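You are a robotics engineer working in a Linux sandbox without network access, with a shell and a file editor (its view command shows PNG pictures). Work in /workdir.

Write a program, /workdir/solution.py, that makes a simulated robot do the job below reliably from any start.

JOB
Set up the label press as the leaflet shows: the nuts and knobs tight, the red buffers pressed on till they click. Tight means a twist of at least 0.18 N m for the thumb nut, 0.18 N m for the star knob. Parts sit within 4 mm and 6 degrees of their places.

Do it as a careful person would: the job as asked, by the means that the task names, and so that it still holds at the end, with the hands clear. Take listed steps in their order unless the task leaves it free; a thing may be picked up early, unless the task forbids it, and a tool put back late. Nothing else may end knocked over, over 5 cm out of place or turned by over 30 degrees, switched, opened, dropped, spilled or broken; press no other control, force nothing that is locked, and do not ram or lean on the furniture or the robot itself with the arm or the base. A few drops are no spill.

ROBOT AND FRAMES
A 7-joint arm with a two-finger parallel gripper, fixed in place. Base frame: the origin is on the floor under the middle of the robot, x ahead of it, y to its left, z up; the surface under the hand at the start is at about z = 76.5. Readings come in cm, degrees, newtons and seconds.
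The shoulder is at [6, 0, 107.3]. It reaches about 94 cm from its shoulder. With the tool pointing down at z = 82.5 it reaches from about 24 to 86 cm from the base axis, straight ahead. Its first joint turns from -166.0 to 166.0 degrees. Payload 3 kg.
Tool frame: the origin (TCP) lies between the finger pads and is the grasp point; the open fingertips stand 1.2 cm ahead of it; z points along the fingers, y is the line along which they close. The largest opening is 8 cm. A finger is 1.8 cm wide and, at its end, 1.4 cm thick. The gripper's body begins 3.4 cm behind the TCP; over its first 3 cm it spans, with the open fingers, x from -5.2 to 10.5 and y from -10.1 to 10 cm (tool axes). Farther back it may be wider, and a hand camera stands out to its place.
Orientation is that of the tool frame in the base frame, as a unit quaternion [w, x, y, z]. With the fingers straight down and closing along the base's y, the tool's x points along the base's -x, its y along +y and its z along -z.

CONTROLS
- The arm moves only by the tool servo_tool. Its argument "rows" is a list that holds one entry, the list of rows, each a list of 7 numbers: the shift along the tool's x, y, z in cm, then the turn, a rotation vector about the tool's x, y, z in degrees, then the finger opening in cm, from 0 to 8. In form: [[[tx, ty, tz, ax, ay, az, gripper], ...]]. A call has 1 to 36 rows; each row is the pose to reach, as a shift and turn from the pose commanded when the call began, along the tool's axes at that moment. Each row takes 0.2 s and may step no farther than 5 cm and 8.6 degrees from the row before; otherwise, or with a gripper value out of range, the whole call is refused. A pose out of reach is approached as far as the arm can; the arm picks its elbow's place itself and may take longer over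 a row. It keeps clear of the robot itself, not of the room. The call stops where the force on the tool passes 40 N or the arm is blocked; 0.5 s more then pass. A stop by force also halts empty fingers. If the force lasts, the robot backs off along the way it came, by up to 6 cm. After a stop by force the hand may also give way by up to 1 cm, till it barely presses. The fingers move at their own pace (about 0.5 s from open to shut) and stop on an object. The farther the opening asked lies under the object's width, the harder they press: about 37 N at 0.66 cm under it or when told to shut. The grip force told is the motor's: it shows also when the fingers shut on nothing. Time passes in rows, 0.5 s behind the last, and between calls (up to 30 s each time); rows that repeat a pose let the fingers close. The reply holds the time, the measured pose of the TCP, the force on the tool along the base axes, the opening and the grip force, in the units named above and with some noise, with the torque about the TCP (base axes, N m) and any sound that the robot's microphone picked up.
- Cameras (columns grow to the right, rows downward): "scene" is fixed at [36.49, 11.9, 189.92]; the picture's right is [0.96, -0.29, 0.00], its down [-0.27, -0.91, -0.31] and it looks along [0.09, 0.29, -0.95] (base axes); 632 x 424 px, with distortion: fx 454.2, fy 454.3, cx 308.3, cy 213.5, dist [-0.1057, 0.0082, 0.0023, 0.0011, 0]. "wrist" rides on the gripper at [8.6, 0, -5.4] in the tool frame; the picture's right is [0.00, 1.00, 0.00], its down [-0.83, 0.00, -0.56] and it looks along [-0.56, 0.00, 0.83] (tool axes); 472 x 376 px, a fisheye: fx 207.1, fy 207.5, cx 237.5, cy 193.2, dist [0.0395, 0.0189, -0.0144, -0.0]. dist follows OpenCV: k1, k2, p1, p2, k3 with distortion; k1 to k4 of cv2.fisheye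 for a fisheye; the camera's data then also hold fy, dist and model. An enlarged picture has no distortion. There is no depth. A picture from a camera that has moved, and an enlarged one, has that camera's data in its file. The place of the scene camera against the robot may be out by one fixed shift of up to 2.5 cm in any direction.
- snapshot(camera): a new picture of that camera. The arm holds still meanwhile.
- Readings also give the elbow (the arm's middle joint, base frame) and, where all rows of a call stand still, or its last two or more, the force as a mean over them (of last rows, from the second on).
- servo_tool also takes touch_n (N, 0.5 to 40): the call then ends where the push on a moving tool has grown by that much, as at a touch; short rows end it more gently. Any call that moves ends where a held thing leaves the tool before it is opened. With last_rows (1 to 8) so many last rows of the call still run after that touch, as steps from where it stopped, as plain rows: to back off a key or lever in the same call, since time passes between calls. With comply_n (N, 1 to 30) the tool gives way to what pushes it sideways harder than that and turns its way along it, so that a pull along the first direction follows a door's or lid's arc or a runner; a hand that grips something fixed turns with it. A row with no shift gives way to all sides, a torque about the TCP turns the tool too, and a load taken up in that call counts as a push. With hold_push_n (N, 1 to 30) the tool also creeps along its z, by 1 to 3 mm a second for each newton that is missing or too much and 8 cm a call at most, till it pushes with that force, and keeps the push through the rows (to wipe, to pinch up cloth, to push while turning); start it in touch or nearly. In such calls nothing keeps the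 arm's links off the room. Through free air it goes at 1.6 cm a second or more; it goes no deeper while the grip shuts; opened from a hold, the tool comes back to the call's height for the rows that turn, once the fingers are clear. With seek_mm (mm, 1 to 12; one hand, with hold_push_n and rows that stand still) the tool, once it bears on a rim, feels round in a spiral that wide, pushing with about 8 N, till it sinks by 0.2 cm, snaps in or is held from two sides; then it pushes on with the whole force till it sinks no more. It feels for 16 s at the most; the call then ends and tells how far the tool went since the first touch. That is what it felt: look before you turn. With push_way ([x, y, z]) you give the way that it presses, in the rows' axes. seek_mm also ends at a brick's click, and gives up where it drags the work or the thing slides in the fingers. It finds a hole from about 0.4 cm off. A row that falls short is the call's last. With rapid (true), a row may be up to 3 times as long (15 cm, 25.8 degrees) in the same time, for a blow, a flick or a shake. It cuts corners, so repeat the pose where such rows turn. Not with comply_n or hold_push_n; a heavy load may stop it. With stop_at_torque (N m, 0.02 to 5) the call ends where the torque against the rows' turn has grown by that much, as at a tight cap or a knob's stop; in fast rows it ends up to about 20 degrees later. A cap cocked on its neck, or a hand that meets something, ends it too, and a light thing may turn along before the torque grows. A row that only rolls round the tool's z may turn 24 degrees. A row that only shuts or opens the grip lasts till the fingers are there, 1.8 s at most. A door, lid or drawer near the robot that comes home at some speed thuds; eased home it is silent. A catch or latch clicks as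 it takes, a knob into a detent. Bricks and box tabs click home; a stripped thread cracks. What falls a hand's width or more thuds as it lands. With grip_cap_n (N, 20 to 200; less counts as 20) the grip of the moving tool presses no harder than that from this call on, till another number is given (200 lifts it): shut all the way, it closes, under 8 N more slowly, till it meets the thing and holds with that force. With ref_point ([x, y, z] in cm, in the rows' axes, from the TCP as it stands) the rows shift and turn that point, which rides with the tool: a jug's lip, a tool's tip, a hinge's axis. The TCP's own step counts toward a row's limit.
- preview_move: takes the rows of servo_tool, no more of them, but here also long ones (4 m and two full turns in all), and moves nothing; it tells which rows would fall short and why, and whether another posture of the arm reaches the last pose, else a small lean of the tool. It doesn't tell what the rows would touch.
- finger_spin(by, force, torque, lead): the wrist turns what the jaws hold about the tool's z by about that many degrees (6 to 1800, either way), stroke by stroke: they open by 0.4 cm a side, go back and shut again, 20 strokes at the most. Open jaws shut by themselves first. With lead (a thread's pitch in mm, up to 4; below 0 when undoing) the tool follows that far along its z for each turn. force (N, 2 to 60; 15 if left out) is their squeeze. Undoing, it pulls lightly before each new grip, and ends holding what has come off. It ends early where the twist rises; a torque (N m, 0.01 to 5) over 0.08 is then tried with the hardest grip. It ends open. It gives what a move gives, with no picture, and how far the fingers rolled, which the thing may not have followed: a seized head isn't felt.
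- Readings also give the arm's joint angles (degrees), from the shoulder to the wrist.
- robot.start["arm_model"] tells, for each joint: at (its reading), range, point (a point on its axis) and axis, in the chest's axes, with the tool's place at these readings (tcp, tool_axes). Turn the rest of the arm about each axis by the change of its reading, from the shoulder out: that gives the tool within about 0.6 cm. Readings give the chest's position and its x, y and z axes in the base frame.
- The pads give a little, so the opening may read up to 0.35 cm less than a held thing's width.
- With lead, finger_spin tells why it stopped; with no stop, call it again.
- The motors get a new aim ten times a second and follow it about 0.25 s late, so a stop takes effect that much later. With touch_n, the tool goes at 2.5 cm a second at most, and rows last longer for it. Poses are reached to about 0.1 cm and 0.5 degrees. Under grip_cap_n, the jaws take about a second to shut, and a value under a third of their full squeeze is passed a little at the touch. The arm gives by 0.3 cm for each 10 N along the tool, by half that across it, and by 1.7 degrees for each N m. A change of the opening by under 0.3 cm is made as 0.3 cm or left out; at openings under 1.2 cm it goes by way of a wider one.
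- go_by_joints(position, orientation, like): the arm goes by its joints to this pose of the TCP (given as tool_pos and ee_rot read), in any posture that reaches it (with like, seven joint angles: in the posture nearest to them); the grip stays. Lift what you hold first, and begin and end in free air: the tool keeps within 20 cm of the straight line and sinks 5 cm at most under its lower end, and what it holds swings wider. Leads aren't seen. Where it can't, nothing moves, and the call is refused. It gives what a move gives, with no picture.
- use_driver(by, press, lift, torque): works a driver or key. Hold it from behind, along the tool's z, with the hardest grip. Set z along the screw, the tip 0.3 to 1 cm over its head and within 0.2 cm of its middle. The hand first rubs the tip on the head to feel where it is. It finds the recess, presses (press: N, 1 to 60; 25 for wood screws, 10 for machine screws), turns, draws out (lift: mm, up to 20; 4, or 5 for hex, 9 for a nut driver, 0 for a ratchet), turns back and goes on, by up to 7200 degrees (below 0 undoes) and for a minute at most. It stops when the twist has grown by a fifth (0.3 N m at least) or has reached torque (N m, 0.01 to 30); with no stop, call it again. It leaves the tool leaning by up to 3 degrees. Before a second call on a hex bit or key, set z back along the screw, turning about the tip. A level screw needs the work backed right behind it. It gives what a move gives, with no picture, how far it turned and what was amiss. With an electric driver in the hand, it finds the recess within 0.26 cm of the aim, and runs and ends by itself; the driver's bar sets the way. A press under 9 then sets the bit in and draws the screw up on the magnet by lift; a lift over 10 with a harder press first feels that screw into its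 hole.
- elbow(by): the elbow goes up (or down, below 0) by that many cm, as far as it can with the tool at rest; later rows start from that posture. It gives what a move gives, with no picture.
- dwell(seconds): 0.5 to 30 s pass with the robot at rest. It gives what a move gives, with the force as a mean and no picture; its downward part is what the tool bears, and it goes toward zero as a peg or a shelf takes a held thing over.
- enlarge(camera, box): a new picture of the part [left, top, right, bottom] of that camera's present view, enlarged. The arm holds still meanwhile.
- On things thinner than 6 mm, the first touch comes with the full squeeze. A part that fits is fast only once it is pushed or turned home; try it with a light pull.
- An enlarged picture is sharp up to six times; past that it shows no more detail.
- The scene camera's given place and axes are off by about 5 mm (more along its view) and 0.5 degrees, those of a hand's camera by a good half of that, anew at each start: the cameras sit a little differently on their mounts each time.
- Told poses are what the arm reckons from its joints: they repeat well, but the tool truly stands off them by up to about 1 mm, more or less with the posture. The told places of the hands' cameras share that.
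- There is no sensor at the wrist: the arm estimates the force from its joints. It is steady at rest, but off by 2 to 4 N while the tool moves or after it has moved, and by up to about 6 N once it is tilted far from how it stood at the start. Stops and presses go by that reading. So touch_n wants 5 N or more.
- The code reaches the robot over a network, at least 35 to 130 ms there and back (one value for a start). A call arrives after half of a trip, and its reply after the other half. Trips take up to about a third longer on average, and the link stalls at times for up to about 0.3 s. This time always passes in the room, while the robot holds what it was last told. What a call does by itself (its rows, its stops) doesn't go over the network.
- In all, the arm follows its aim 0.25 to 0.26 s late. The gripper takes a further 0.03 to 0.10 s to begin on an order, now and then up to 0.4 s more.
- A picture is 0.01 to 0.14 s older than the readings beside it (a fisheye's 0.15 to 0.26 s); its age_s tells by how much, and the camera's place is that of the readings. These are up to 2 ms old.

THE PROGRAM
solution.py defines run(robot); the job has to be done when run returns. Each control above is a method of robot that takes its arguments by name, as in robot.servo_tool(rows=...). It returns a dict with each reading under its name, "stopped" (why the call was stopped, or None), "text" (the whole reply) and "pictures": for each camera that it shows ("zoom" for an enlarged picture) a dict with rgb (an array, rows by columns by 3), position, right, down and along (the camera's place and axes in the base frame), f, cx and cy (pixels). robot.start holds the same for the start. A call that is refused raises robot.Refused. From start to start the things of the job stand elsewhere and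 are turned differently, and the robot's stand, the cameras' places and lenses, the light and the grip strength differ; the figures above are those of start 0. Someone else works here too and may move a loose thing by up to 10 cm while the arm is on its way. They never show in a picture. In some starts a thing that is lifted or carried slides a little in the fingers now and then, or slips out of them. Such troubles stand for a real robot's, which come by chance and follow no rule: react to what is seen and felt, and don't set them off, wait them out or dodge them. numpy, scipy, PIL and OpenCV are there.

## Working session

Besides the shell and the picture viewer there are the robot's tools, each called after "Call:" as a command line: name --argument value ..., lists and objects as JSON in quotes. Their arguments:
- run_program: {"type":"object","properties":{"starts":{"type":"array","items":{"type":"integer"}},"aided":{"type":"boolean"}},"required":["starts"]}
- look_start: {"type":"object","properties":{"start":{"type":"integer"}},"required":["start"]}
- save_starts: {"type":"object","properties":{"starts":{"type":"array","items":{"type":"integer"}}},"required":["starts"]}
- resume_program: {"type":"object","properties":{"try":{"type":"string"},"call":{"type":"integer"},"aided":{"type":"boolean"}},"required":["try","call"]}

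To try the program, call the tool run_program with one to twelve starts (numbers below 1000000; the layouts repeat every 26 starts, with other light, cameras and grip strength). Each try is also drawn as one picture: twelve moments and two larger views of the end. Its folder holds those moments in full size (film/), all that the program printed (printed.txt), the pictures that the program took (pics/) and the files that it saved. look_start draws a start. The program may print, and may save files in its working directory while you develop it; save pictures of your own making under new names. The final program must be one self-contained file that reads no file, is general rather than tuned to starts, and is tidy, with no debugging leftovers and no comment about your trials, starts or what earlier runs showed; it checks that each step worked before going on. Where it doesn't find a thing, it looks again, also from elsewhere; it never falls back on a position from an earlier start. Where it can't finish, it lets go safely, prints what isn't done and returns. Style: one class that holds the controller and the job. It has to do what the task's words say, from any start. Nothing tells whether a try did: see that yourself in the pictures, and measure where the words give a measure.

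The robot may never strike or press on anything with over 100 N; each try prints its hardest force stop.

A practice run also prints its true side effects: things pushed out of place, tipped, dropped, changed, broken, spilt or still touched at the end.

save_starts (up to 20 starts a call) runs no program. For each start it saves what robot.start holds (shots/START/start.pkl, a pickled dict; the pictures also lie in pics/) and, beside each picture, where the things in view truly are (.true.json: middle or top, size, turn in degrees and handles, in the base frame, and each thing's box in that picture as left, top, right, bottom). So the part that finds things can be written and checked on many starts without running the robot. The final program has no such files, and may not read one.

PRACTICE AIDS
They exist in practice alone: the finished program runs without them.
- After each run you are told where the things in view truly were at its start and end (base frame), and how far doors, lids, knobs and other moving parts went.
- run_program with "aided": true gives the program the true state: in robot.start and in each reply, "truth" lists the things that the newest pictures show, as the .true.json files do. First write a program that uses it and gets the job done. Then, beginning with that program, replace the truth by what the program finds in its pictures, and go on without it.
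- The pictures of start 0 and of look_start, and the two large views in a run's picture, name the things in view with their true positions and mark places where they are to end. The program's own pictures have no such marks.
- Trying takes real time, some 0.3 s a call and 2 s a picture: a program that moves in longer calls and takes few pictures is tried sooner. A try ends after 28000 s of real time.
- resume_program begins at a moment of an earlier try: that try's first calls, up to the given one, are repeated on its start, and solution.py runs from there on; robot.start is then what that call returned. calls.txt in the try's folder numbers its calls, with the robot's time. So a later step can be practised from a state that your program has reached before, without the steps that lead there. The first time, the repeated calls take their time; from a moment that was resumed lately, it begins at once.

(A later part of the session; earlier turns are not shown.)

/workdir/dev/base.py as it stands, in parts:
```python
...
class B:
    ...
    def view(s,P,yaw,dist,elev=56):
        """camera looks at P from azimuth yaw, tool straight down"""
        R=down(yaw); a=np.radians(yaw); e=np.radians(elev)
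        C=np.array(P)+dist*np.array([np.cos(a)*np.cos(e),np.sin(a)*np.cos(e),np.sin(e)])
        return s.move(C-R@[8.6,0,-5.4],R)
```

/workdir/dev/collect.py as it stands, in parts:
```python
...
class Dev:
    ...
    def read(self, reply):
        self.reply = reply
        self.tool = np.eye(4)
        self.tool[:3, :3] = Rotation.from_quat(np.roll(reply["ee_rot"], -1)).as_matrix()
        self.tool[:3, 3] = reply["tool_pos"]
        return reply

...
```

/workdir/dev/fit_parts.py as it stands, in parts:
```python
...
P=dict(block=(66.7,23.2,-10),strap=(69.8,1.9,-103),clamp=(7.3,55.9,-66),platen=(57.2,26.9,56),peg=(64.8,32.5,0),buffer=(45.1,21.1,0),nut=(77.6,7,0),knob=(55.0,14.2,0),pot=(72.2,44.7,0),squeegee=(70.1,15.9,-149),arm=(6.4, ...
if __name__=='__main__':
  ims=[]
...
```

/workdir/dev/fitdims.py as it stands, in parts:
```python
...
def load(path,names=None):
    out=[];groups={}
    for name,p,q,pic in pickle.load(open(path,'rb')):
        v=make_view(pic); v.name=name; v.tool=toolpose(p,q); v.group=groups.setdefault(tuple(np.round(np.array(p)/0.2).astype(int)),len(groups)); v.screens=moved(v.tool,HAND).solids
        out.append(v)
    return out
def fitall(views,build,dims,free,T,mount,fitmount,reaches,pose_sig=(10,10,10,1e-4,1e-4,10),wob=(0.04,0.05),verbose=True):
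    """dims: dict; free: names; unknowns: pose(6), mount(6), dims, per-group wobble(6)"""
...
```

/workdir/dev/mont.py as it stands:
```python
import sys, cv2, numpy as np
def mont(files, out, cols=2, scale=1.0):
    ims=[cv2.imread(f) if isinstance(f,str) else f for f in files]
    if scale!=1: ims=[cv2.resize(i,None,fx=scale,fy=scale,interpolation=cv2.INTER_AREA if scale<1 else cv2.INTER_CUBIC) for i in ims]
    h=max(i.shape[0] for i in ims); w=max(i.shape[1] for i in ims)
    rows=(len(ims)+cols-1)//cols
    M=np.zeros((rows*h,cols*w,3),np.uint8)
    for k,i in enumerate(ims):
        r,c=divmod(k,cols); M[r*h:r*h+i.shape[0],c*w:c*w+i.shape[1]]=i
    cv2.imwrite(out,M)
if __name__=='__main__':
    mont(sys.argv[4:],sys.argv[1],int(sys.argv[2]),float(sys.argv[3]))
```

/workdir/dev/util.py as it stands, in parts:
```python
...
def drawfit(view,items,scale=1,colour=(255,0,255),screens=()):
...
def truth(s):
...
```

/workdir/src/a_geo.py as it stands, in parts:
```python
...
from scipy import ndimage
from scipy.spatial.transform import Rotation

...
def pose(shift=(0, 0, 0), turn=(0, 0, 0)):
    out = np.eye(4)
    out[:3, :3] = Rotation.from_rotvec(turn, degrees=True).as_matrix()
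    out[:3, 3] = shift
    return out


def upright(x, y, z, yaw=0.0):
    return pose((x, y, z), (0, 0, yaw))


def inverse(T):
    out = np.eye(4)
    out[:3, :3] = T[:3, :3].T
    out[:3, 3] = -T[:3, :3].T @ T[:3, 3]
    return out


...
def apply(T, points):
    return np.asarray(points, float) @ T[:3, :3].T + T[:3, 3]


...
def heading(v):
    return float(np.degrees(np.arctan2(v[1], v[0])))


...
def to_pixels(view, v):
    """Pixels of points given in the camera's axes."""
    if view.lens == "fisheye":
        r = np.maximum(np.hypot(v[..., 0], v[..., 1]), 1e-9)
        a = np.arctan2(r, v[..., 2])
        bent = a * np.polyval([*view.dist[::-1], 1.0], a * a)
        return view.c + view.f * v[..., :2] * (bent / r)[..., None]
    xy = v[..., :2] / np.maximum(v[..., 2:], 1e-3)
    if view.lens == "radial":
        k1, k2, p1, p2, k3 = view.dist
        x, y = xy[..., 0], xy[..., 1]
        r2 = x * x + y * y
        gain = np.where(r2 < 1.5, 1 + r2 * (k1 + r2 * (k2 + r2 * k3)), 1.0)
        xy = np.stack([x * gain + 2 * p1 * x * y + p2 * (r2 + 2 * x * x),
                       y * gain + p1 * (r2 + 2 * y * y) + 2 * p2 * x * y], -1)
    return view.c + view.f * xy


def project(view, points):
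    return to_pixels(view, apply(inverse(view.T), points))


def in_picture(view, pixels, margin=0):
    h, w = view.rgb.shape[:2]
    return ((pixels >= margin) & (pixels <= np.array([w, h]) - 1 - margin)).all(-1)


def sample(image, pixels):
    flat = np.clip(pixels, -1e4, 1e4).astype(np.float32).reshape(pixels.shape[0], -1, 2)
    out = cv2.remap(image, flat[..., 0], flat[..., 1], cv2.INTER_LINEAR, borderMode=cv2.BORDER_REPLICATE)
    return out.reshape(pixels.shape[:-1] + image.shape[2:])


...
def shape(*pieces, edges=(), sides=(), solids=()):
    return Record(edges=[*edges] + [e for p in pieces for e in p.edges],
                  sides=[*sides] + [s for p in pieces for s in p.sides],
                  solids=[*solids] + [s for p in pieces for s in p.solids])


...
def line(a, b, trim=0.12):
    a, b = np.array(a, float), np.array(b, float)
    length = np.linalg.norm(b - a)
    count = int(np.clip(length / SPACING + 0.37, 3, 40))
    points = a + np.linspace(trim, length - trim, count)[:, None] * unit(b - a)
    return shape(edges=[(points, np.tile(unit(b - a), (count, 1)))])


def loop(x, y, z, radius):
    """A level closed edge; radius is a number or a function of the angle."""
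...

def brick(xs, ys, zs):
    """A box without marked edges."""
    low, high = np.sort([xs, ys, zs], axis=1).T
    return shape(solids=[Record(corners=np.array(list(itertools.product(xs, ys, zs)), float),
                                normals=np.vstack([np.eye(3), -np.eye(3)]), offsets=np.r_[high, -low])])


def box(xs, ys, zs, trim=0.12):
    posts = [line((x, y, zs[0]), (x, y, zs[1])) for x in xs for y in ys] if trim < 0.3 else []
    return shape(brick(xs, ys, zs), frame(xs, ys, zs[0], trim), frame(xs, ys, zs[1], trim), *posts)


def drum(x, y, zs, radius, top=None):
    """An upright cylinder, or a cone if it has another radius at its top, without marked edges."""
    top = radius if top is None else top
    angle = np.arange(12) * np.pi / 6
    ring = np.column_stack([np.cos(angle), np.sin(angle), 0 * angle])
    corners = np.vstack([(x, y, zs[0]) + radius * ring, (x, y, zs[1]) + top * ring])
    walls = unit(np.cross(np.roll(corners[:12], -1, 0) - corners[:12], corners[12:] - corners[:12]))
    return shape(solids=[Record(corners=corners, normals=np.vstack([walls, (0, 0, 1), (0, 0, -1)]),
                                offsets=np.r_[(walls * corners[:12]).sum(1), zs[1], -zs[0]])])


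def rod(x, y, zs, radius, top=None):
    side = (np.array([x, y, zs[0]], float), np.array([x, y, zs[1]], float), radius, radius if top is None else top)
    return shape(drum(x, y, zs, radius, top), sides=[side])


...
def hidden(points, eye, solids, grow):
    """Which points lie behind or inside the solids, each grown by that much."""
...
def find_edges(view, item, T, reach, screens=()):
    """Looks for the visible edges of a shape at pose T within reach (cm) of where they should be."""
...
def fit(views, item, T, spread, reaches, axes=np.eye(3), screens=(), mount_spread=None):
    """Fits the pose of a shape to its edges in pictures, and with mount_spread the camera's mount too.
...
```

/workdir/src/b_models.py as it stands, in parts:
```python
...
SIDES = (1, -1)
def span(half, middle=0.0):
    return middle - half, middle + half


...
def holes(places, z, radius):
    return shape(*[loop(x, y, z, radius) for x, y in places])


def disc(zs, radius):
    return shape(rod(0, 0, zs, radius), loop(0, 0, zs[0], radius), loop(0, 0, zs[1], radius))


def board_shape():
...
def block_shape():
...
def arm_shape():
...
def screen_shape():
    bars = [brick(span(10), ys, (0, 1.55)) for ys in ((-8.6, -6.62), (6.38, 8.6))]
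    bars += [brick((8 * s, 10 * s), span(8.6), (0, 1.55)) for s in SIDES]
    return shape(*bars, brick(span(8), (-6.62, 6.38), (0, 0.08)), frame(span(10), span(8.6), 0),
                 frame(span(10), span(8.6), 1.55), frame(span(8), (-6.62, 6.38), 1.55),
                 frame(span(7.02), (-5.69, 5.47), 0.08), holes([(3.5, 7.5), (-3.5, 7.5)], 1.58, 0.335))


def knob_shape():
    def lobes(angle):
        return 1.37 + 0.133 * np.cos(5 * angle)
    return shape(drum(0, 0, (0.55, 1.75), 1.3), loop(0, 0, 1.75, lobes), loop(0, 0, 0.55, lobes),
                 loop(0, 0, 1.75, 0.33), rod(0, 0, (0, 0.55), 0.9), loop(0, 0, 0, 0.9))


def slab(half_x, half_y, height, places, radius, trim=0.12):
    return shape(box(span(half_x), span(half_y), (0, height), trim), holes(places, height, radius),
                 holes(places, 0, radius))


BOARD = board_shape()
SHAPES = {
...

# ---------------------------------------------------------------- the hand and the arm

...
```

View /workdir/dev/m1.png

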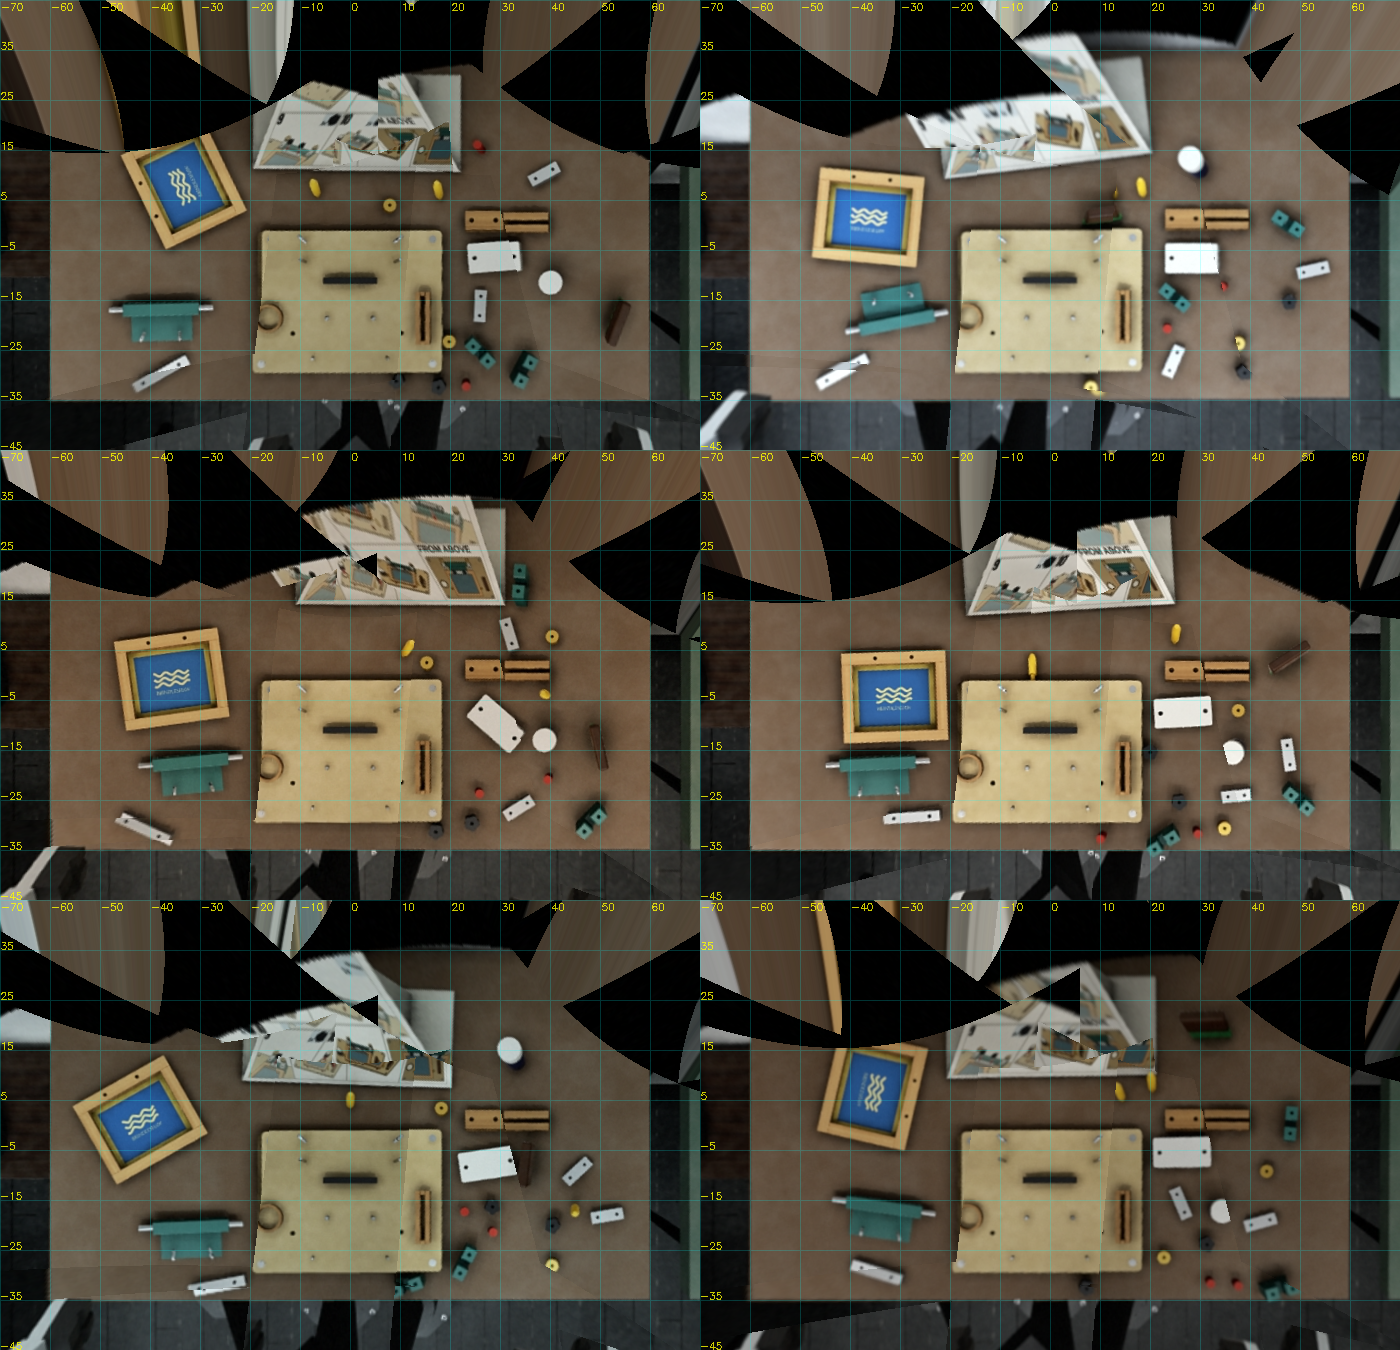

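```bash
cd /workdir; export OMP_NUM_THREADS=1 OPENBLAS_NUM_THREADS=1; python3 - <<'EOF'
s=open('src/a_geo.py').read()
s=s.replace('''        bent = a * np.polyval([*view.dist[::-1], 1.0], a * a)
''','''        bent = np.where(a < 1.45, a * np.polyval([*view.dist[::-1], 1.0], a * a), 3.0)
''')
a=s.index('def brick('); b=s.index('def box(')
s=s[:a]+'''def solid(corners):
    """The convex body round some points, without marked edges."""
    corners = np.array(corners, float)
    faces = np.unique(ConvexHull(corners).equations.round(6) + 0.0, axis=0)
    return shape(solids=[Record(corners=corners, normals=faces[:, :3], offsets=-faces[:, 3])])


def brick(xs, ys, zs):
    return solid(list(itertools.product(xs, ys, zs)))


'''+s[b:]
a=s.index('def drum('); b=s.index('def rod(')
s=s[:a]+'''def drum(x, y, zs, radius, top=None):
    """An upright cylinder, or a cone if it has another radius at its top, without marked edges."""
    return solid([(x + r * np.cos(angle), y + r * np.sin(angle), z)
                  for r, z in zip((radius, top or radius), zs) for angle in np.arange(12) * np.pi / 6])


'''+s[b:]
s=s.replace("radius if top is None else top","top or radius").replace("from scipy.spatial.transform","from scipy.spatial import ConvexHull\nfrom scipy.spatial.transform")
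open('src/a_geo.py','w').write(s)
EOF
cat src/a_geo.py src/b_models.py dev/collect.py > solution.py; cp src/a_geo.py dev/geo.py
python3 - <<'EOF'
import sys; sys.path.insert(0,'dev')
from util import *
from fitdims import *
def leaf(W=20.6,D=19,D1=19,H=24):
    c=[(s*W,y,z) for s in (1,-1) for y,z in ((0,0),(D,0),(D1,H))]
    return shape(solid(c),*[line(c[i],c[j]) for i,j in ((0,3),(2,5),(0,1),(0,2),(1,2),(3,4),(3,5),(4,5))])
def stand(L=8.5,w=2,h=2): return box((-L,L),(-w,w),(0,h))
B,m,log=pickle.load(open('runs/010_start3/log.pkl','rb'))
vs=[v for n,v in log if n in('calwide','snap','survey','close')][1:]
for i,v in enumerate(vs): v.told=v.T; v.group=i; v.screens=v.hand
T=B@upright(1.3,25.8,-2,0)
d=dict(W=20.6,D=19,D1=19,H=22)
T,d,_=fitall(vs,leaf,d,list(d),T,np.zeros(6),False,[3,3,2,2,1.5,1,1,0.5,0.3,0.2],pose_sig=(1,1,1e-4,1e-4,1e-4,3),wob=(1e-4,1e-4))
print(inverse(B)@T)
T2=B@upright(31.3,15,-2,0); d2=dict(L=8.3,w=2,h=2)
T2,d2,_=fitall(vs,stand,d2,list(d2),T2,np.zeros(6),False,[.6,.5,.4,0.3,0.2,0.1],pose_sig=(1,1,1e-4,1e-4,1e-4,3),wob=(1e-4,1e-4))
print((inverse(B)@T2).round(2))
ims=[drawfit(v,[(leaf(**d),T),(stand(**d2),T2)]) for v in vs]
mont([ims[i] for i in (0,1,2,6,8,10)],'dev/m1.png',3)
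EOF
```

```text
n 878 median px 0.63 <1px 0.8
pose [54.121 59.137 74.443] [  0.    -0.   -45.42] mount [-0. -0.  0.  0. -0.  0.] sd [0. 0. 0. 0. 0. 0.]
{'W': 20.987, 'D': 19.261, 'D1': 6.713, 'H': 13.3}
wobble rms [0. 0. 0. 0. 0. 0.]
[[ 9.99955986e-01  9.38221410e-03 -3.59426542e-09  1.37874152e+00]
 [-9.38221410e-03  9.99955986e-01 -1.77835431e-09  2.59597475e+01]
 [ 3.57742233e-09  1.81199821e-09  1.00000000e+00 -1.99999813e+00]
 [ 0.00000000e+00  0.00000000e+00  0.00000000e+00  1.00000000e+00]]
n 2546 median px 0.62 <1px 0.68
pose [67.856 30.323 74.443] [ -0.    -0.   -44.91] mount [-0. -0. -0.  0. -0.  0.] sd [0. 0. 0. 0. 0. 0.]
{'L': 8.49, 'w': 1.95, 'h': 1.837}
wobble rms [0. 0. 0. 0. 0. 0.]
[[ 1.    0.   -0.   31.44]
 [-0.    1.    0.   15.23]
 [ 0.   -0.    1.   -2.  ]
 [ 0.    0.    0.    1.  ]]
```

View /workdir/dev/m1.png

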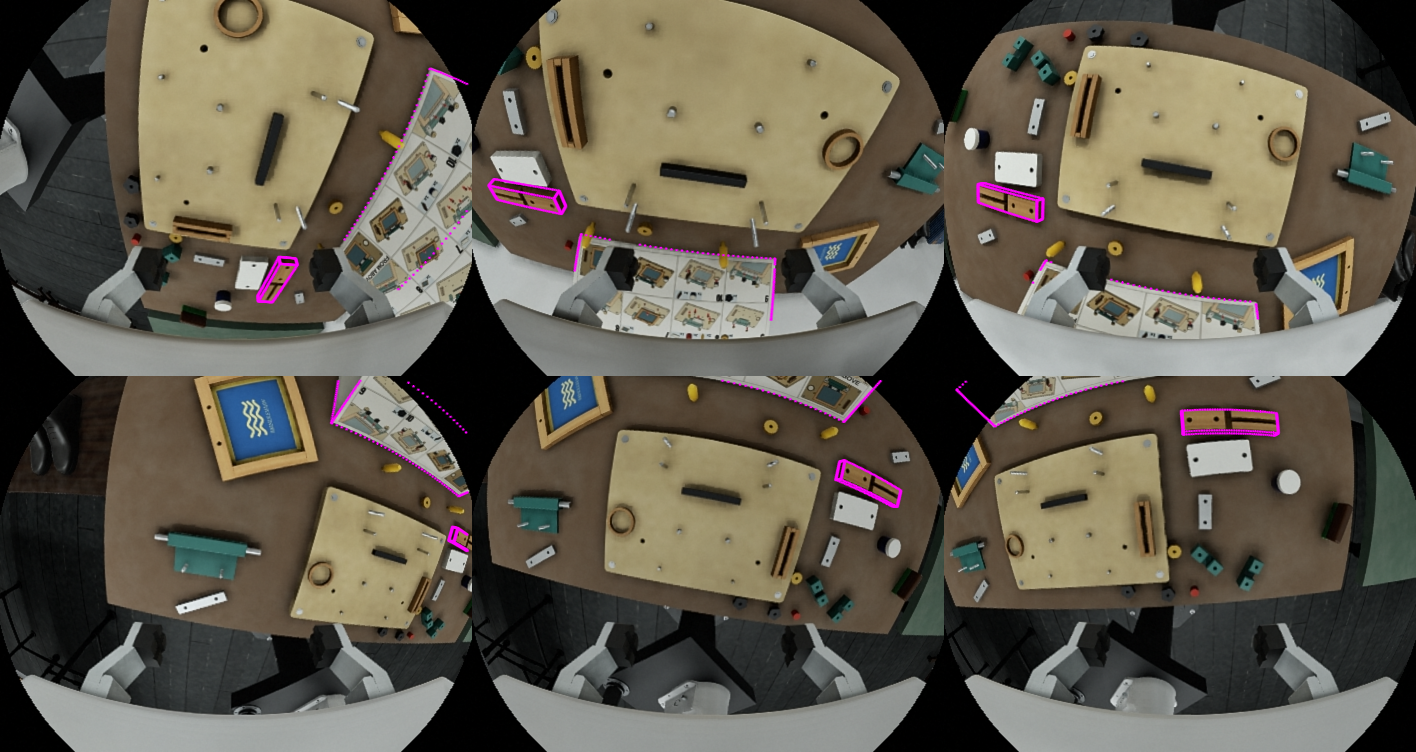

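```bash
cd /workdir; export OMP_NUM_THREADS=1 OPENBLAS_NUM_THREADS=1; sed -i 's/np.where(a < 1.45,/np.where(a < 1.09,/' src/a_geo.py
python3 - <<'EOF'
s=open('src/b_models.py').read()
a=s.index('BOARD = board_shape()'); b=s.index('# ---------------------------------------------------------------- the hand')
new='''def leaflet_shape(height):
    """The leaflet's wedge up to a height; its frame lies in the middle of its front foot."""
    front, back = 0.51 * height, 19.3 - 0.22 * height
    corners = [(21 * s, y, z) for s in SIDES for y, z in ((0, 0), (19.3, 0), (front, height), (back, height))]
    return shape(solid(corners), *[line(corners[i], corners[j]) for i, j in ((0, 4), (0, 1), (0, 2), (4, 5), (4, 6))])


def kind(name, item, colours, count, period, falls=(), grips=()):
    """A kind of thing. It looks the same every period degrees (0: round) and may lie turned by each of falls.

    A grip is a point for the tool, the line along which the fingers close (None: any across the
    thing's axis), the width there, and how much higher the point may be taken.
    """
    corners = np.vstack([s.corners for s in item.solids])
    middle = (corners.min(0) + corners.max(0)) / 2
    rests = []
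    for turn in [(0, 0, 0), *falls]:
        turned = pose(turn=turn) @ pose(-middle)
        rests.append(Record(T=pose((0, 0, -apply(turned, corners)[:, 2].min())) @ turned,
                            period=period if np.linalg.norm(turn) in (0, 180) else 360))
    return Record(name=name, shape=item, colours=colours.split(), count=count, period=period, rests=rests,
                  corners=corners, middle=middle, size=np.ptp(corners, axis=0),
                  grips=[Record(point=np.array(p, float), across=a, width=w, rise=r) for p, a, w, r in grips])


X, Y, Z = np.eye(3)
OVER, ON_X, ON_Y = (180, 0, 0), (0, 90, 0), (90, 0, 0)
BOARD = kind("board", board_shape(), "board", 1, 180)
STAND = kind("stand", box(span(8.5), span(2), (0, 1.9)), "wood", 1, 180)
LEAFLET = kind("leaflet", leaflet_shape(5.0), "white grey board wood teal blue", 1, 360)
WHOLE_LEAFLET = leaflet_shape(26.4)
PARTS = {part.name: part for part in (
    kind("block", block_shape(), "teal", 2, 180, (OVER, ON_X, ON_Y)),
    kind("arm", arm_shape(), "teal white grey", 1, 360, (OVER,)),
    kind("strap", slab(1.1, 3.1, 0.98, [(0, 1.9), (0, -1.9)], 0.33), "white grey", 2, 180, (ON_X,)),
    kind("nut", shape(disc((0.5, 1.5), 1.25), disc((0, 0.5), 0.88), holes([(0, 0)], 1.5, 0.33),
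                      holes([(0, 0)], 0, 0.33)), "yellow", 2, 0, (OVER, ON_X)),
    kind("peg", shape(disc((0, 1.35), 0.4), rod(0, 0, (1.35, 4.55), 0.75), rod(0, 0, (4.55, 5.4), 0.75, 0.4),
                      loop(0, 0, 1.35, 0.75), loop(0, 0, 5.4, 0.4)), "yellow", 2, 0, (ON_X,)),
    kind("buffer", shape(disc((0, 1.8), 0.8), holes([(0, 0)], 0, 0.3)), "red", 2, 0, (OVER, ON_X)),
    kind("platen", slab(5.5, 2.8, 1.56, [(4.3, 0), (-4.3, 0)], 0.44, 0.6), "white grey", 1, 180, (ON_Y,)),
    kind("screen", screen_shape(), "wood blue yellow board", 1, 360),
    kind("clamp", slab(5.5, 1.0, 0.98, [(3.5, 0), (-3.5, 0)], 0.33), "white grey", 1, 180, (ON_Y,)),
    kind("knob", knob_shape(), "grey", 2, 72, (OVER, ON_X)),
    kind("pot", shape(rod(0, 0, (0, 3.2), 1.98), loop(0, 0, 0, 1.98), disc((3.2, 4.18), 2.1)),
         "white grey blue", 1, 0, (OVER, ON_X)),
    kind("squeegee", shape(box(span(3.98), span(0.88), (2.3, 5.4), 0.6), box(span(3.98), span(0.28), (0, 2.3))),
         "brown green", 1, 180, (ON_Y,)),
)}


'''
s=s[:a]+new+s[b:]
s=s.replace("loop(0, 0, 1.75, 0.33), rod(0, 0, (0, 0.55), 0.9), loop(0, 0, 0, 0.9))","loop(0, 0, 1.75, 0.33), loop(0, 0, 0, 0.33), disc((0, 0.55), 0.9))")
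open('src/b_models.py','w').write(s)
EOF
cat > src/c_vision.py <<'EOF'


# ---------------------------------------------------------------- finding things
# A colour is log red/green, log blue/green and log green, each against the table's.

PALETTE = {
    "table": [(0, 0, 0), (0.02, -0.03, -0.3), (0.02, -0.05, -0.6)],
    "board": [(-0.09, -0.07, 0.8), (-0.06, -0.13, 0.3)],
    "white": [(-0.2, 0.22, 1.05), (-0.15, 0.15, 0.6)],
    "grey": [(-0.19, 0.2, 0), (-0.19, 0.22, -0.7), (-0.13, 0.15, -1.4)],
    "teal": [(-0.7, 0.17, 0.2), (-0.8, 0.1, -0.6), (-0.5, 0.1, -1.2)],
    "yellow": [(0, -1.1, 0.8), (0, -0.5, 0.8), (0.13, -0.7, -0.2)],
    "wood": [(0.06, -0.2, 0.7), (0.16, -0.33, 0.1), (0.22, -0.4, -0.6)],
    "red": [(0.7, 0, -0.3), (0.9, 0, -1.2)],
    "blue": [(-0.85, 0.7, 0.1), (-0.1, 0.55, -1.5)],
    "brown": [(0.12, -0.04, -0.55), (0.25, -0.15, -1.0), (0.3, -0.1, -1.6)],
    "green": [(-1.0, -0.55, -0.4), (-0.45, -0.3, -0.9)],
}
SHADE_WEIGHTS = np.array([1.0, 1.0, 0.22])
SHADES = np.vstack(list(PALETTE.values())) * SHADE_WEIGHTS
SHADE_NAMES = np.array([name for name, shades in PALETTE.items() for _ in shades])
TABLE_ON_WHITE = np.array([0.18, -0.2, -0.6])


def log_colours(rgb):
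    red, green, blue = np.moveaxis(np.log(rgb + 8.0), -1, 0)
    return np.stack([red - green, blue - green, green], -1)


def top_view(view, middle, half, cell, table_colour):
    """The picture laid on a level plane round a point, with each cell's nearest shade."""
    ticks = np.arange(-half, half, cell)
    x, y = np.meshgrid(middle[0] + ticks, middle[1] + ticks)
    pixels = project(view, np.stack([x, y, np.full(x.shape, middle[2])], -1))
    top = Record(view=view, eye=view.T[:3, 3], corner=np.array([x[0, 0], y[0, 0]]), z=middle[2], cell=cell,
                 size=x.shape, seen=in_picture(view, pixels))
    top.seen &= ~shadow(top, view.hand, np.eye(4))
    colours = log_colours(sample(cv2.GaussianBlur(view.rgb.astype(np.float32), (0, 0), 0.6), pixels)) - table_colour
    bare = top.seen & (np.hypot(colours[..., 0], colours[..., 1]) < 0.05)
    if bare.sum() > 0.03 * top.seen.sum():
        colours[..., 2] -= np.median(colours[bare, 2])
    top.shades = ((colours * SHADE_WEIGHTS) @ SHADES.T - (SHADES ** 2).sum(1) / 2).argmax(-1)
    return top


def coloured(top, colours):
    return np.isin(SHADE_NAMES, colours)[top.shades] & top.seen


def cells(top, points):
    """Where points appear in a top view."""
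    scale = (top.eye[2] - top.z) / np.maximum(top.eye[2] - points[..., 2:], 0.2)
    return (top.eye[:2] + (points[..., :2] - top.eye[:2]) * scale - top.corner) / top.cell


def paint(size, outlines):
    mask = np.zeros(size, np.uint8)
    for corners in outlines:
        cv2.fillConvexPoly(mask, cv2.convexHull(np.clip(16 * corners, -4e5, 4e5).astype(np.int32)), 1, shift=4)
    return mask


def shadow(top, solids, T):
    return paint(top.size, [cells(top, apply(T, s.corners)) for s in solids]) > 0


def disk(radius):
    return cv2.getStructuringElement(cv2.MORPH_ELLIPSE, (2 * int(radius + 0.5) + 1,) * 2)


def slide(top, score, solids, T, reach, rim):
    """Shifts a pose to where its outline holds the highest scores and a rim round it the lowest."""
    outlines = [cells(top, apply(T, s.corners)) for s in solids]
    rim, reach = int(rim / top.cell) + 1, int(reach / top.cell) + 1
    low = np.floor(np.vstack(outlines).min(0)) - rim
    size = (np.vstack(outlines).max(0) - low + rim + 2).astype(int)
    inside = paint(size[::-1], [o - low for o in outlines])
    template = (1.5 * inside - 0.5 * cv2.dilate(inside, disk(rim))).astype(np.float32)
    patch = cv2.warpAffine(score, np.column_stack([np.eye(2), reach - low]), (size + 2 * reach).tolist(),
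                           flags=cv2.INTER_NEAREST)
    _, best, _, at = cv2.minMaxLoc(cv2.matchTemplate(patch, template, cv2.TM_CCORR))
    shift = (np.array(at) - reach) * top.cell * (top.eye[2] - T[2, 3]) / (top.eye[2] - top.z)
    return best / np.abs(template).sum(), pose((*shift, 0)) @ T


def matches(top, score, part, rest, seed, level):
    """The few poses near a seed cell in which a thing's outline fits the scores best, with their merits."""
    point = np.append(top.corner + seed * top.cell, top.z)
    height = level + apply(rest.T, part.middle)[2]
    x, y, _ = top.eye + (point - top.eye) * (top.eye[2] - height) / (top.eye[2] - top.z)
    length = part.size.max()
    step, rim = np.clip(100 / length, 5, 18), max(0.3, 0.04 * length)
    solids = part.shape.solids
    found = [slide(top, score, solids, upright(x, y, level, yaw) @ rest.T, 0.4 * length, rim)
             for yaw in np.arange(0, max(rest.period, 1), step)]
    peaks = [m for i, m in enumerate(found) if m[0] >= max(found[i - 1][0], found[(i + 1) % len(found)][0])]
    out = []
    for _, T in sorted(peaks, key=lambda m: -m[0])[:4]:
        spot = pose(apply(T, part.middle))
        out.append(max((slide(top, score, solids, spot @ pose(turn=(0, 0, turn)) @ inverse(spot) @ T, 1.0, rim)
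                        for turn in ((-step / 3, 0, step / 3) if rest.period else (0,))), key=lambda m: m[0]))
    return [m for m in out if m[0] > max(o[0] for o in out) - 0.12]


def seeds(top, mask, part):
    """Cells at which to try a thing: the middles of the patches of its colour, several in a large patch."""
    mask = cv2.morphologyEx(mask.astype(np.uint8), cv2.MORPH_OPEN, disk(0.25 / top.cell))
    count, patches = cv2.connectedComponents(cv2.morphologyEx(mask, cv2.MORPH_CLOSE, disk(0.3 / top.cell)))
    sizes = np.sort(part.size) / top.cell
    for k in range(1, count):
        points = np.argwhere(patches == k)[:, ::-1]
        if len(points) > 0.25 * sizes[0] * sizes[2] and len(points) > 0.1 * sizes[1] * sizes[2]:
            tiles = np.ceil((np.ptp(points, axis=0) + 1) / (1.3 * sizes[2]))
            tile = ((points - points.min(0)) / (np.ptp(points, axis=0) + 1) * tiles).astype(int) @ (1000, 1)
            yield from (points[tile == t].mean(0) for t in np.unique(tile) if (tile == t).sum() > 0.2 * sizes[0] ** 2)


def recognise(top, parts, taken, level_at):
    """The things of these kinds in a top view, outside the cells that are taken by known things."""
    taken, things = taken.copy(), []
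    for fallen in (False, True):
        tries = []
        for part in parts:
            mine = coloured(top, part.colours)
            score = np.where(mine, np.where(taken, 0.2, 1.0), -1.0 * top.seen).astype(np.float32)
            for seed, rest in itertools.product(seeds(top, mine & ~taken, part),
                                                part.rests[1:] if fallen else part.rests[:1]):
                for level in level_at(top.corner + seed * top.cell, 4.0):
                    tries += [Record(part=part, rest=rest, T=T, merit=merit, mine=mine)
                              for merit, T in matches(top, score, part, rest, seed, level)
                              if merit > 0.4 and level in level_at(apply(T, part.middle)[:2], 0.0)]
        for thing in tries:
            fitted = fit([top.view], thing.part.shape, thing.T, (0.5, 0.5, 0, 0, 0, 8), (0.4, 0.25, 0.15, 0.1))
            thing.T, thing.support = fitted.T, fitted.support
            thing.cover = shadow(top, thing.part.shape.solids, thing.T)
            thing.worth = thing.merit * thing.support ** 2 * np.sqrt(thing.cover.sum())
        for thing in sorted(tries, key=lambda t: -t.worth):
            if (thing.support > 0.45 and thing.support + thing.merit > 1.1 and top.seen[thing.cover].mean() > 0.85
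                    and (thing.mine & ~taken)[thing.cover].mean() > 0.4):
                things.append(thing)
                taken |= cv2.dilate(thing.cover.astype(np.uint8), disk(0.2 / top.cell)) > 0
    return things
EOF
cat > dev/testrec.py <<'EOF'
import sys; sys.path.insert(0,'dev')
from util import *
open('/workdir/dev/lib.py','w').write(''.join(open(f'/workdir/src/{n}.py').read() for n in ('a_geo','b_models','c_vision')))
from lib import *
import lib; sys.modules['solution']=lib
COL=dict(table=(70,90,120),board=(140,200,210),white=(255,255,255),grey=(128,128,128),teal=(160,160,0),yellow=(0,255,255),wood=(0,140,255),red=(0,0,255),blue=(255,0,0),brown=(80,0,120),green=(0,200,0))
def labelim(top): 
    im=np.array([COL[n] for n in SHADE_NAMES],np.uint8)[top.shades]; im[~top.seen]=0; return im
def table_colour(views,B):
    P=apply(B,[(s*x,y,-2) for s in SIDES for x in np.arange(20.5,27) for y in np.arange(-16,17)])
    out=[]
    for v in views:
        px=project(v,P); ok=in_picture(v,px)&~hidden(P,v.T[:3,3],v.hand,0); out.append(log_colours(sample(v.rgb.astype(np.float32),px[None])[0][ok]))
    return np.median(np.vstack(out),0)
def centre(v,z):
    ray=v.T[:3,:3]@np.r_[(np.array([236,280])-v.c)/v.f,1]; return v.T[:3,3]+ray*(z-v.T[2,3])/ray[2]
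if __name__=='__main__':
  ims=[]
  for s in map(int,sys.argv[1:]):
    B,m,log=pickle.load(open(glob.glob(f'runs/010_start{s}/log.pkl')[0],'rb')); z=B[2,3]-2
    tc=table_colour([v for n,v in log if n=='calwide'],B); tr=truth(s)
    def level_at(xy,margin):
        gap=(np.abs(apply(inverse(B),(*xy,0))[:2])-(18.5,13.5)).max()
        return [l for l,ok in ((z,gap>-margin),(z+2,gap<margin)) if ok]
    v=[v for n,v in log if n=='calwide'][2]
    t0=time.time(); top=top_view(v,apply(B,(0,25,-2)),45,0.3,tc)
    lf=recognise(top,[LEAFLET],shadow(top,BOARD.shape.solids,B),lambda xy,m:[z])
    print(s,'leaflet',[((inverse(B)@l.T)[:2,3].round(1).tolist(),round(heading((inverse(B)@l.T)[:2,0])),round(l.merit,2),round(float(l.support),2)) for l in lf],round(time.time()-t0,1))
    ims.append(labelim(top)); ims.append(drawfit(v,[(WHOLE_LEAFLET,l.T) for l in lf]))
    for n,v in log:
        if n not in('survey','close'): continue
        t0=time.time(); h=v.T[2,3]-z
        top=top_view(v,centre(v,z),0.8*h,0.1 if h<30 else 0.125,tc)
        taken=shadow(top,BOARD.shape.solids[1:],B)
        for l in lf[:1]: taken|=shadow(top,WHOLE_LEAFLET.solids,l.T)
        taken|=~shadow(top,brick((-61,61),(-21.5,50),(-2.1,-2)).solids,B)
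        th=recognise(top,[*PARTS.values(),STAND],taken,level_at)
        out=[]
        for t in th:
            c=apply(t.T,t.part.middle); d=min([np.linalg.norm(c[:2]-T[:2,3]) for k,T,_ in tr if k==t.part.name]+[9]); r=[x is t.rest for x in t.part.rests].index(True)
            bad=(d>0.5 and t.part.name not in('knob','stand')) or r
            if bad or t.support<0.6 or t.merit<0.6: out.append('%s%s%s m%.2f s%.2f'%('!!' if bad else '',t.part.name,r or '',t.merit,t.support))
        for k,T,_ in tr:
            cov=shadow(top,PARTS[k].shape.solids,T); px=project(v,apply(T,PARTS[k].corners))
            if cov.any() and in_picture(v,px).all() and top.seen[cov].all() and (np.abs(cells(top,apply(T,PARTS[k].corners))-top.size[0]/2)<top.size[0]/2).all() and not any(t.part.name==k and np.linalg.norm(apply(t.T,t.part.middle)[:2]-T[:2,3])<0.5 for t in th): out.append('MISS '+k)
        print('  ',n,len(th),'%.1fs'%(time.time()-t0),'; '.join(out))
        ims.append(cv2.resize(labelim(top),(472,472),interpolation=0)); ims.append(drawfit(v,[(t.part.shape,t.T) for t in th]))
  pickle.dump(ims,open('dev/ims.pkl','wb'))
  mont([ims[i] for i in (0,1,2,3,6,7,8,9,12,13,14,15)],'dev/m1.png',4,0.8)
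EOF
python3 dev/testrec.py 5
```

```text
5 leaflet [] 2.1
   survey 3 12.8s clamp m0.89 s0.54
   survey 7 21.2s arm m0.58 s0.81; squeegee m0.56 s0.68; !!strap m0.78 s0.50; MISS nut
   survey 14 14.4s !!pot2 m0.54 s0.62; MISS squeegee
   survey 12 14.5s platen m0.94 s0.54; stand m0.78 s0.45; peg m0.56 s0.89; nut m0.55 s0.81
   close 6 7.0s buffer m0.55 s0.99; knob m0.89 s0.48
   close 8 7.4s strap m0.93 s0.57
   close 4 4.4s stand m0.73 s0.57
   close 1 9.6s 
   close 3 5.1s clamp m0.47 s0.82; !!pot2 m0.83 s0.53
```

View /workdir/dev/m1.png

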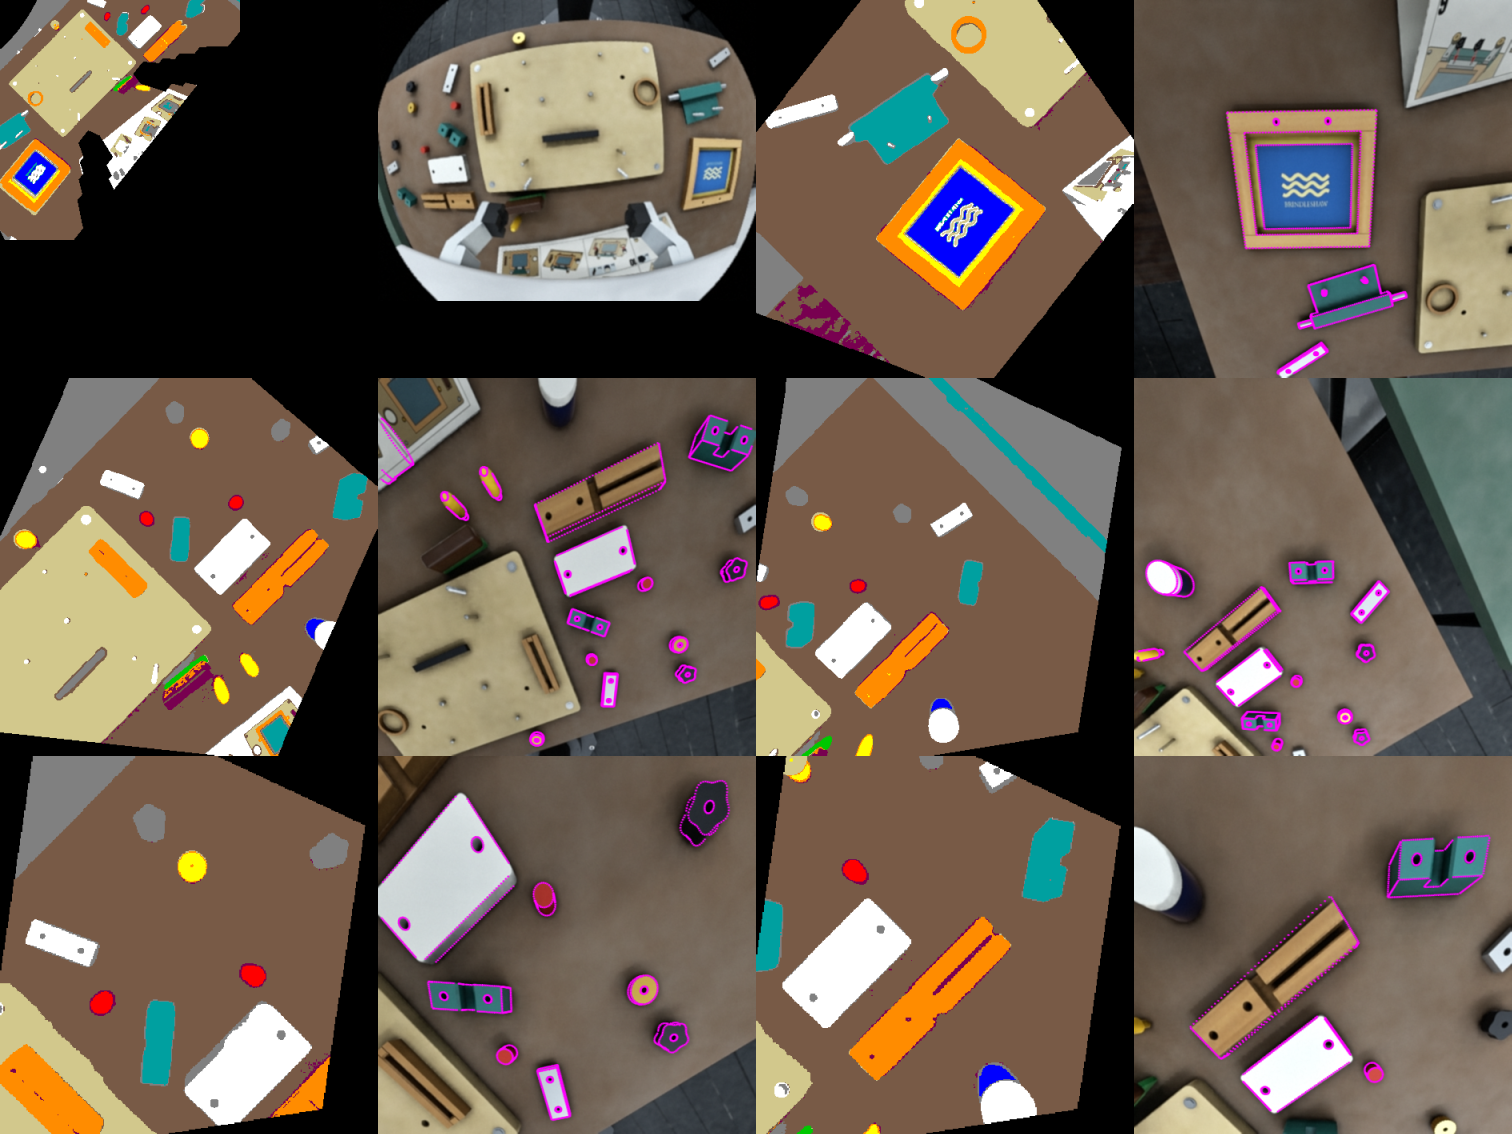

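```bash
cd /workdir; export OMP_NUM_THREADS=1 OPENBLAS_NUM_THREADS=1; python3 -m cProfile -s tottime dev/testrec.py 3 2>&1 | head -32 | cut -c1-150
cat > dev/t1.py <<'EOF'
import sys; sys.path.insert(0,'dev')
from testrec import *
for s in (3,5,6,8,15):
    B,m,log=pickle.load(open(f'runs/010_start{s}/log.pkl','rb')); tr=truth(s); z=B[2,3]-2
    row=[]
    for g in (0.5,1,1.5,2.2):
        res={}
        for n,v in log:
            if n not in('survey','close'): continue
            x=cv2.GaussianBlur(v.rgb.astype(np.float32)**g,(0,0),0.7)
            v.smooth=x/255**g*16*2
            for k,T,_ in tr:
                if k not in('platen','strap','clamp','block'): continue
                T=T.copy(); T[2,3]=z
                if not in_picture(v,project(v,apply(T,PARTS[k].corners))).all(): continue
                f=fit([v],PARTS[k].shape,T,(.3,.3,0,0,0,2),(.3,.2,.15,.1)); e=find_edges(v,PARTS[k].shape,f.T,0.15)
                d=((project(v,apply(f.T,e.points))-e.pixels)*e.across).sum(1)
                res.setdefault(k,[]).append(np.abs(d[e.strength>0.5]))
        row.append('%.1f: '%g+' '.join('%.2f'%np.median(np.concatenate(r)) for r in res.values()))
    print(s,' | '.join(row),list(res))
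EOF
python3 dev/t1.py
```

```text
3 leaflet [] 1.9
   survey 4 8.4s !!strap1 m0.69 s0.54
   survey 8 18.1s !!strap m0.81 s0.47; knob m0.60 s0.68
   survey 13 14.5s 
   survey 7 8.8s block m0.49 s0.91; stand m0.72 s0.48; MISS squeegee
   close 4 8.4s block m0.57 s0.84
   close 6 7.8s 
   close 4 4.0s stand m0.69 s0.58
   close 0 13.7s 
   close 2 7.0s 
         7691615 function calls (7675516 primitive calls) in 94.189 seconds

   Ordered by: internal time

   ncalls  tottime  percall  cumtime  percall filename:lineno(function)
    30714   47.667    0.002   47.667    0.002 {matchTemplate}
   268500    6.216    0.000    6.216    0.000 {method 'reduce' of 'numpy.ufunc' objects}
    30714    4.756    0.000   68.798    0.002 lib.py:550(slide)
    30762    4.216    0.000    4.216    0.000 {dilate}
    30714    3.125    0.000    3.125    0.000 {warpAffine}
     4232    2.918    0.001   16.141    0.004 lib.py:209(find_edges)
     8470    2.340    0.000    5.077    0.001 lib.py:194(hidden)
    69780    1.845    0.000    2.349    0.000 lib.py:14(pose)
     4248    1.271    0.000    1.271    0.000 {remap}
    73054    1.161    0.000    1.161    0.000 lib.py:529(cells)
       10    1.062    0.106    1.485    0.149 lib.py:509(top_view)
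   115174    1.034    0.000    1.085    0.000 lib.py:38(apply)
   202811    0.980    0.000    1.036    0.000 _methods.py:98(_clip)
     1046    0.852    0.001   18.876    0.018 lib.py:245(fit)
   136854    0.700    0.000    0.940    0.000 _twodim_base_impl.py:176(eye)
   174552    0.605    0.000    0.605    0.000 {method 'astype' of 'numpy.ndarray' objects}
    31933    0.509    0.000    2.320    0.000 lib.py:535(paint)
3 0.5: 0.18 0.25 0.25 0.31 | 1.0: 0.09 0.22 0.20 0.23 | 1.5: 0.10 0.22 0.16 0.15 | 2.2: 0.11 0.24 0.11 0.12 ['clamp', 'block', 'strap', 'platen']
5 0.5: 0.31 0.56 0.58 | 1.0: 0.24 0.45 0.36 | 1.5: 0.19 0.36 0.28 | 2.2: 0.18 0.24 0.16 ['block', 'strap', 'platen']
6 0.5: 0.08 0.27 0.12 0.25 | 1.0: 0.04 0.22 0.11 0.24 | 1.5: 0.05 0.19 0.09 0.26 | 2.2: 0.06 0.16 0.10 0.26 ['clamp', 'strap', 'platen', 'block']
8 0.5: 0.53 0.46 0.30 0.40 | 1.0: 0.26 0.37 0.25 0.29 | 1.5: 0.11 0.27 0.22 0.20 | 2.2: 0.09 0.17 0.24 0.17 ['clamp', 'strap', 'block', 'platen']
15 0.5: 0.38 0.60 0.36 0.60 | 1.0: 0.22 0.47 0.28 0.44 | 1.5: 0.11 0.33 0.23 0.26 | 2.2: 0.18 0.16 0.30 0.09 ['clamp', 'strap', 'block', 'platen']
```

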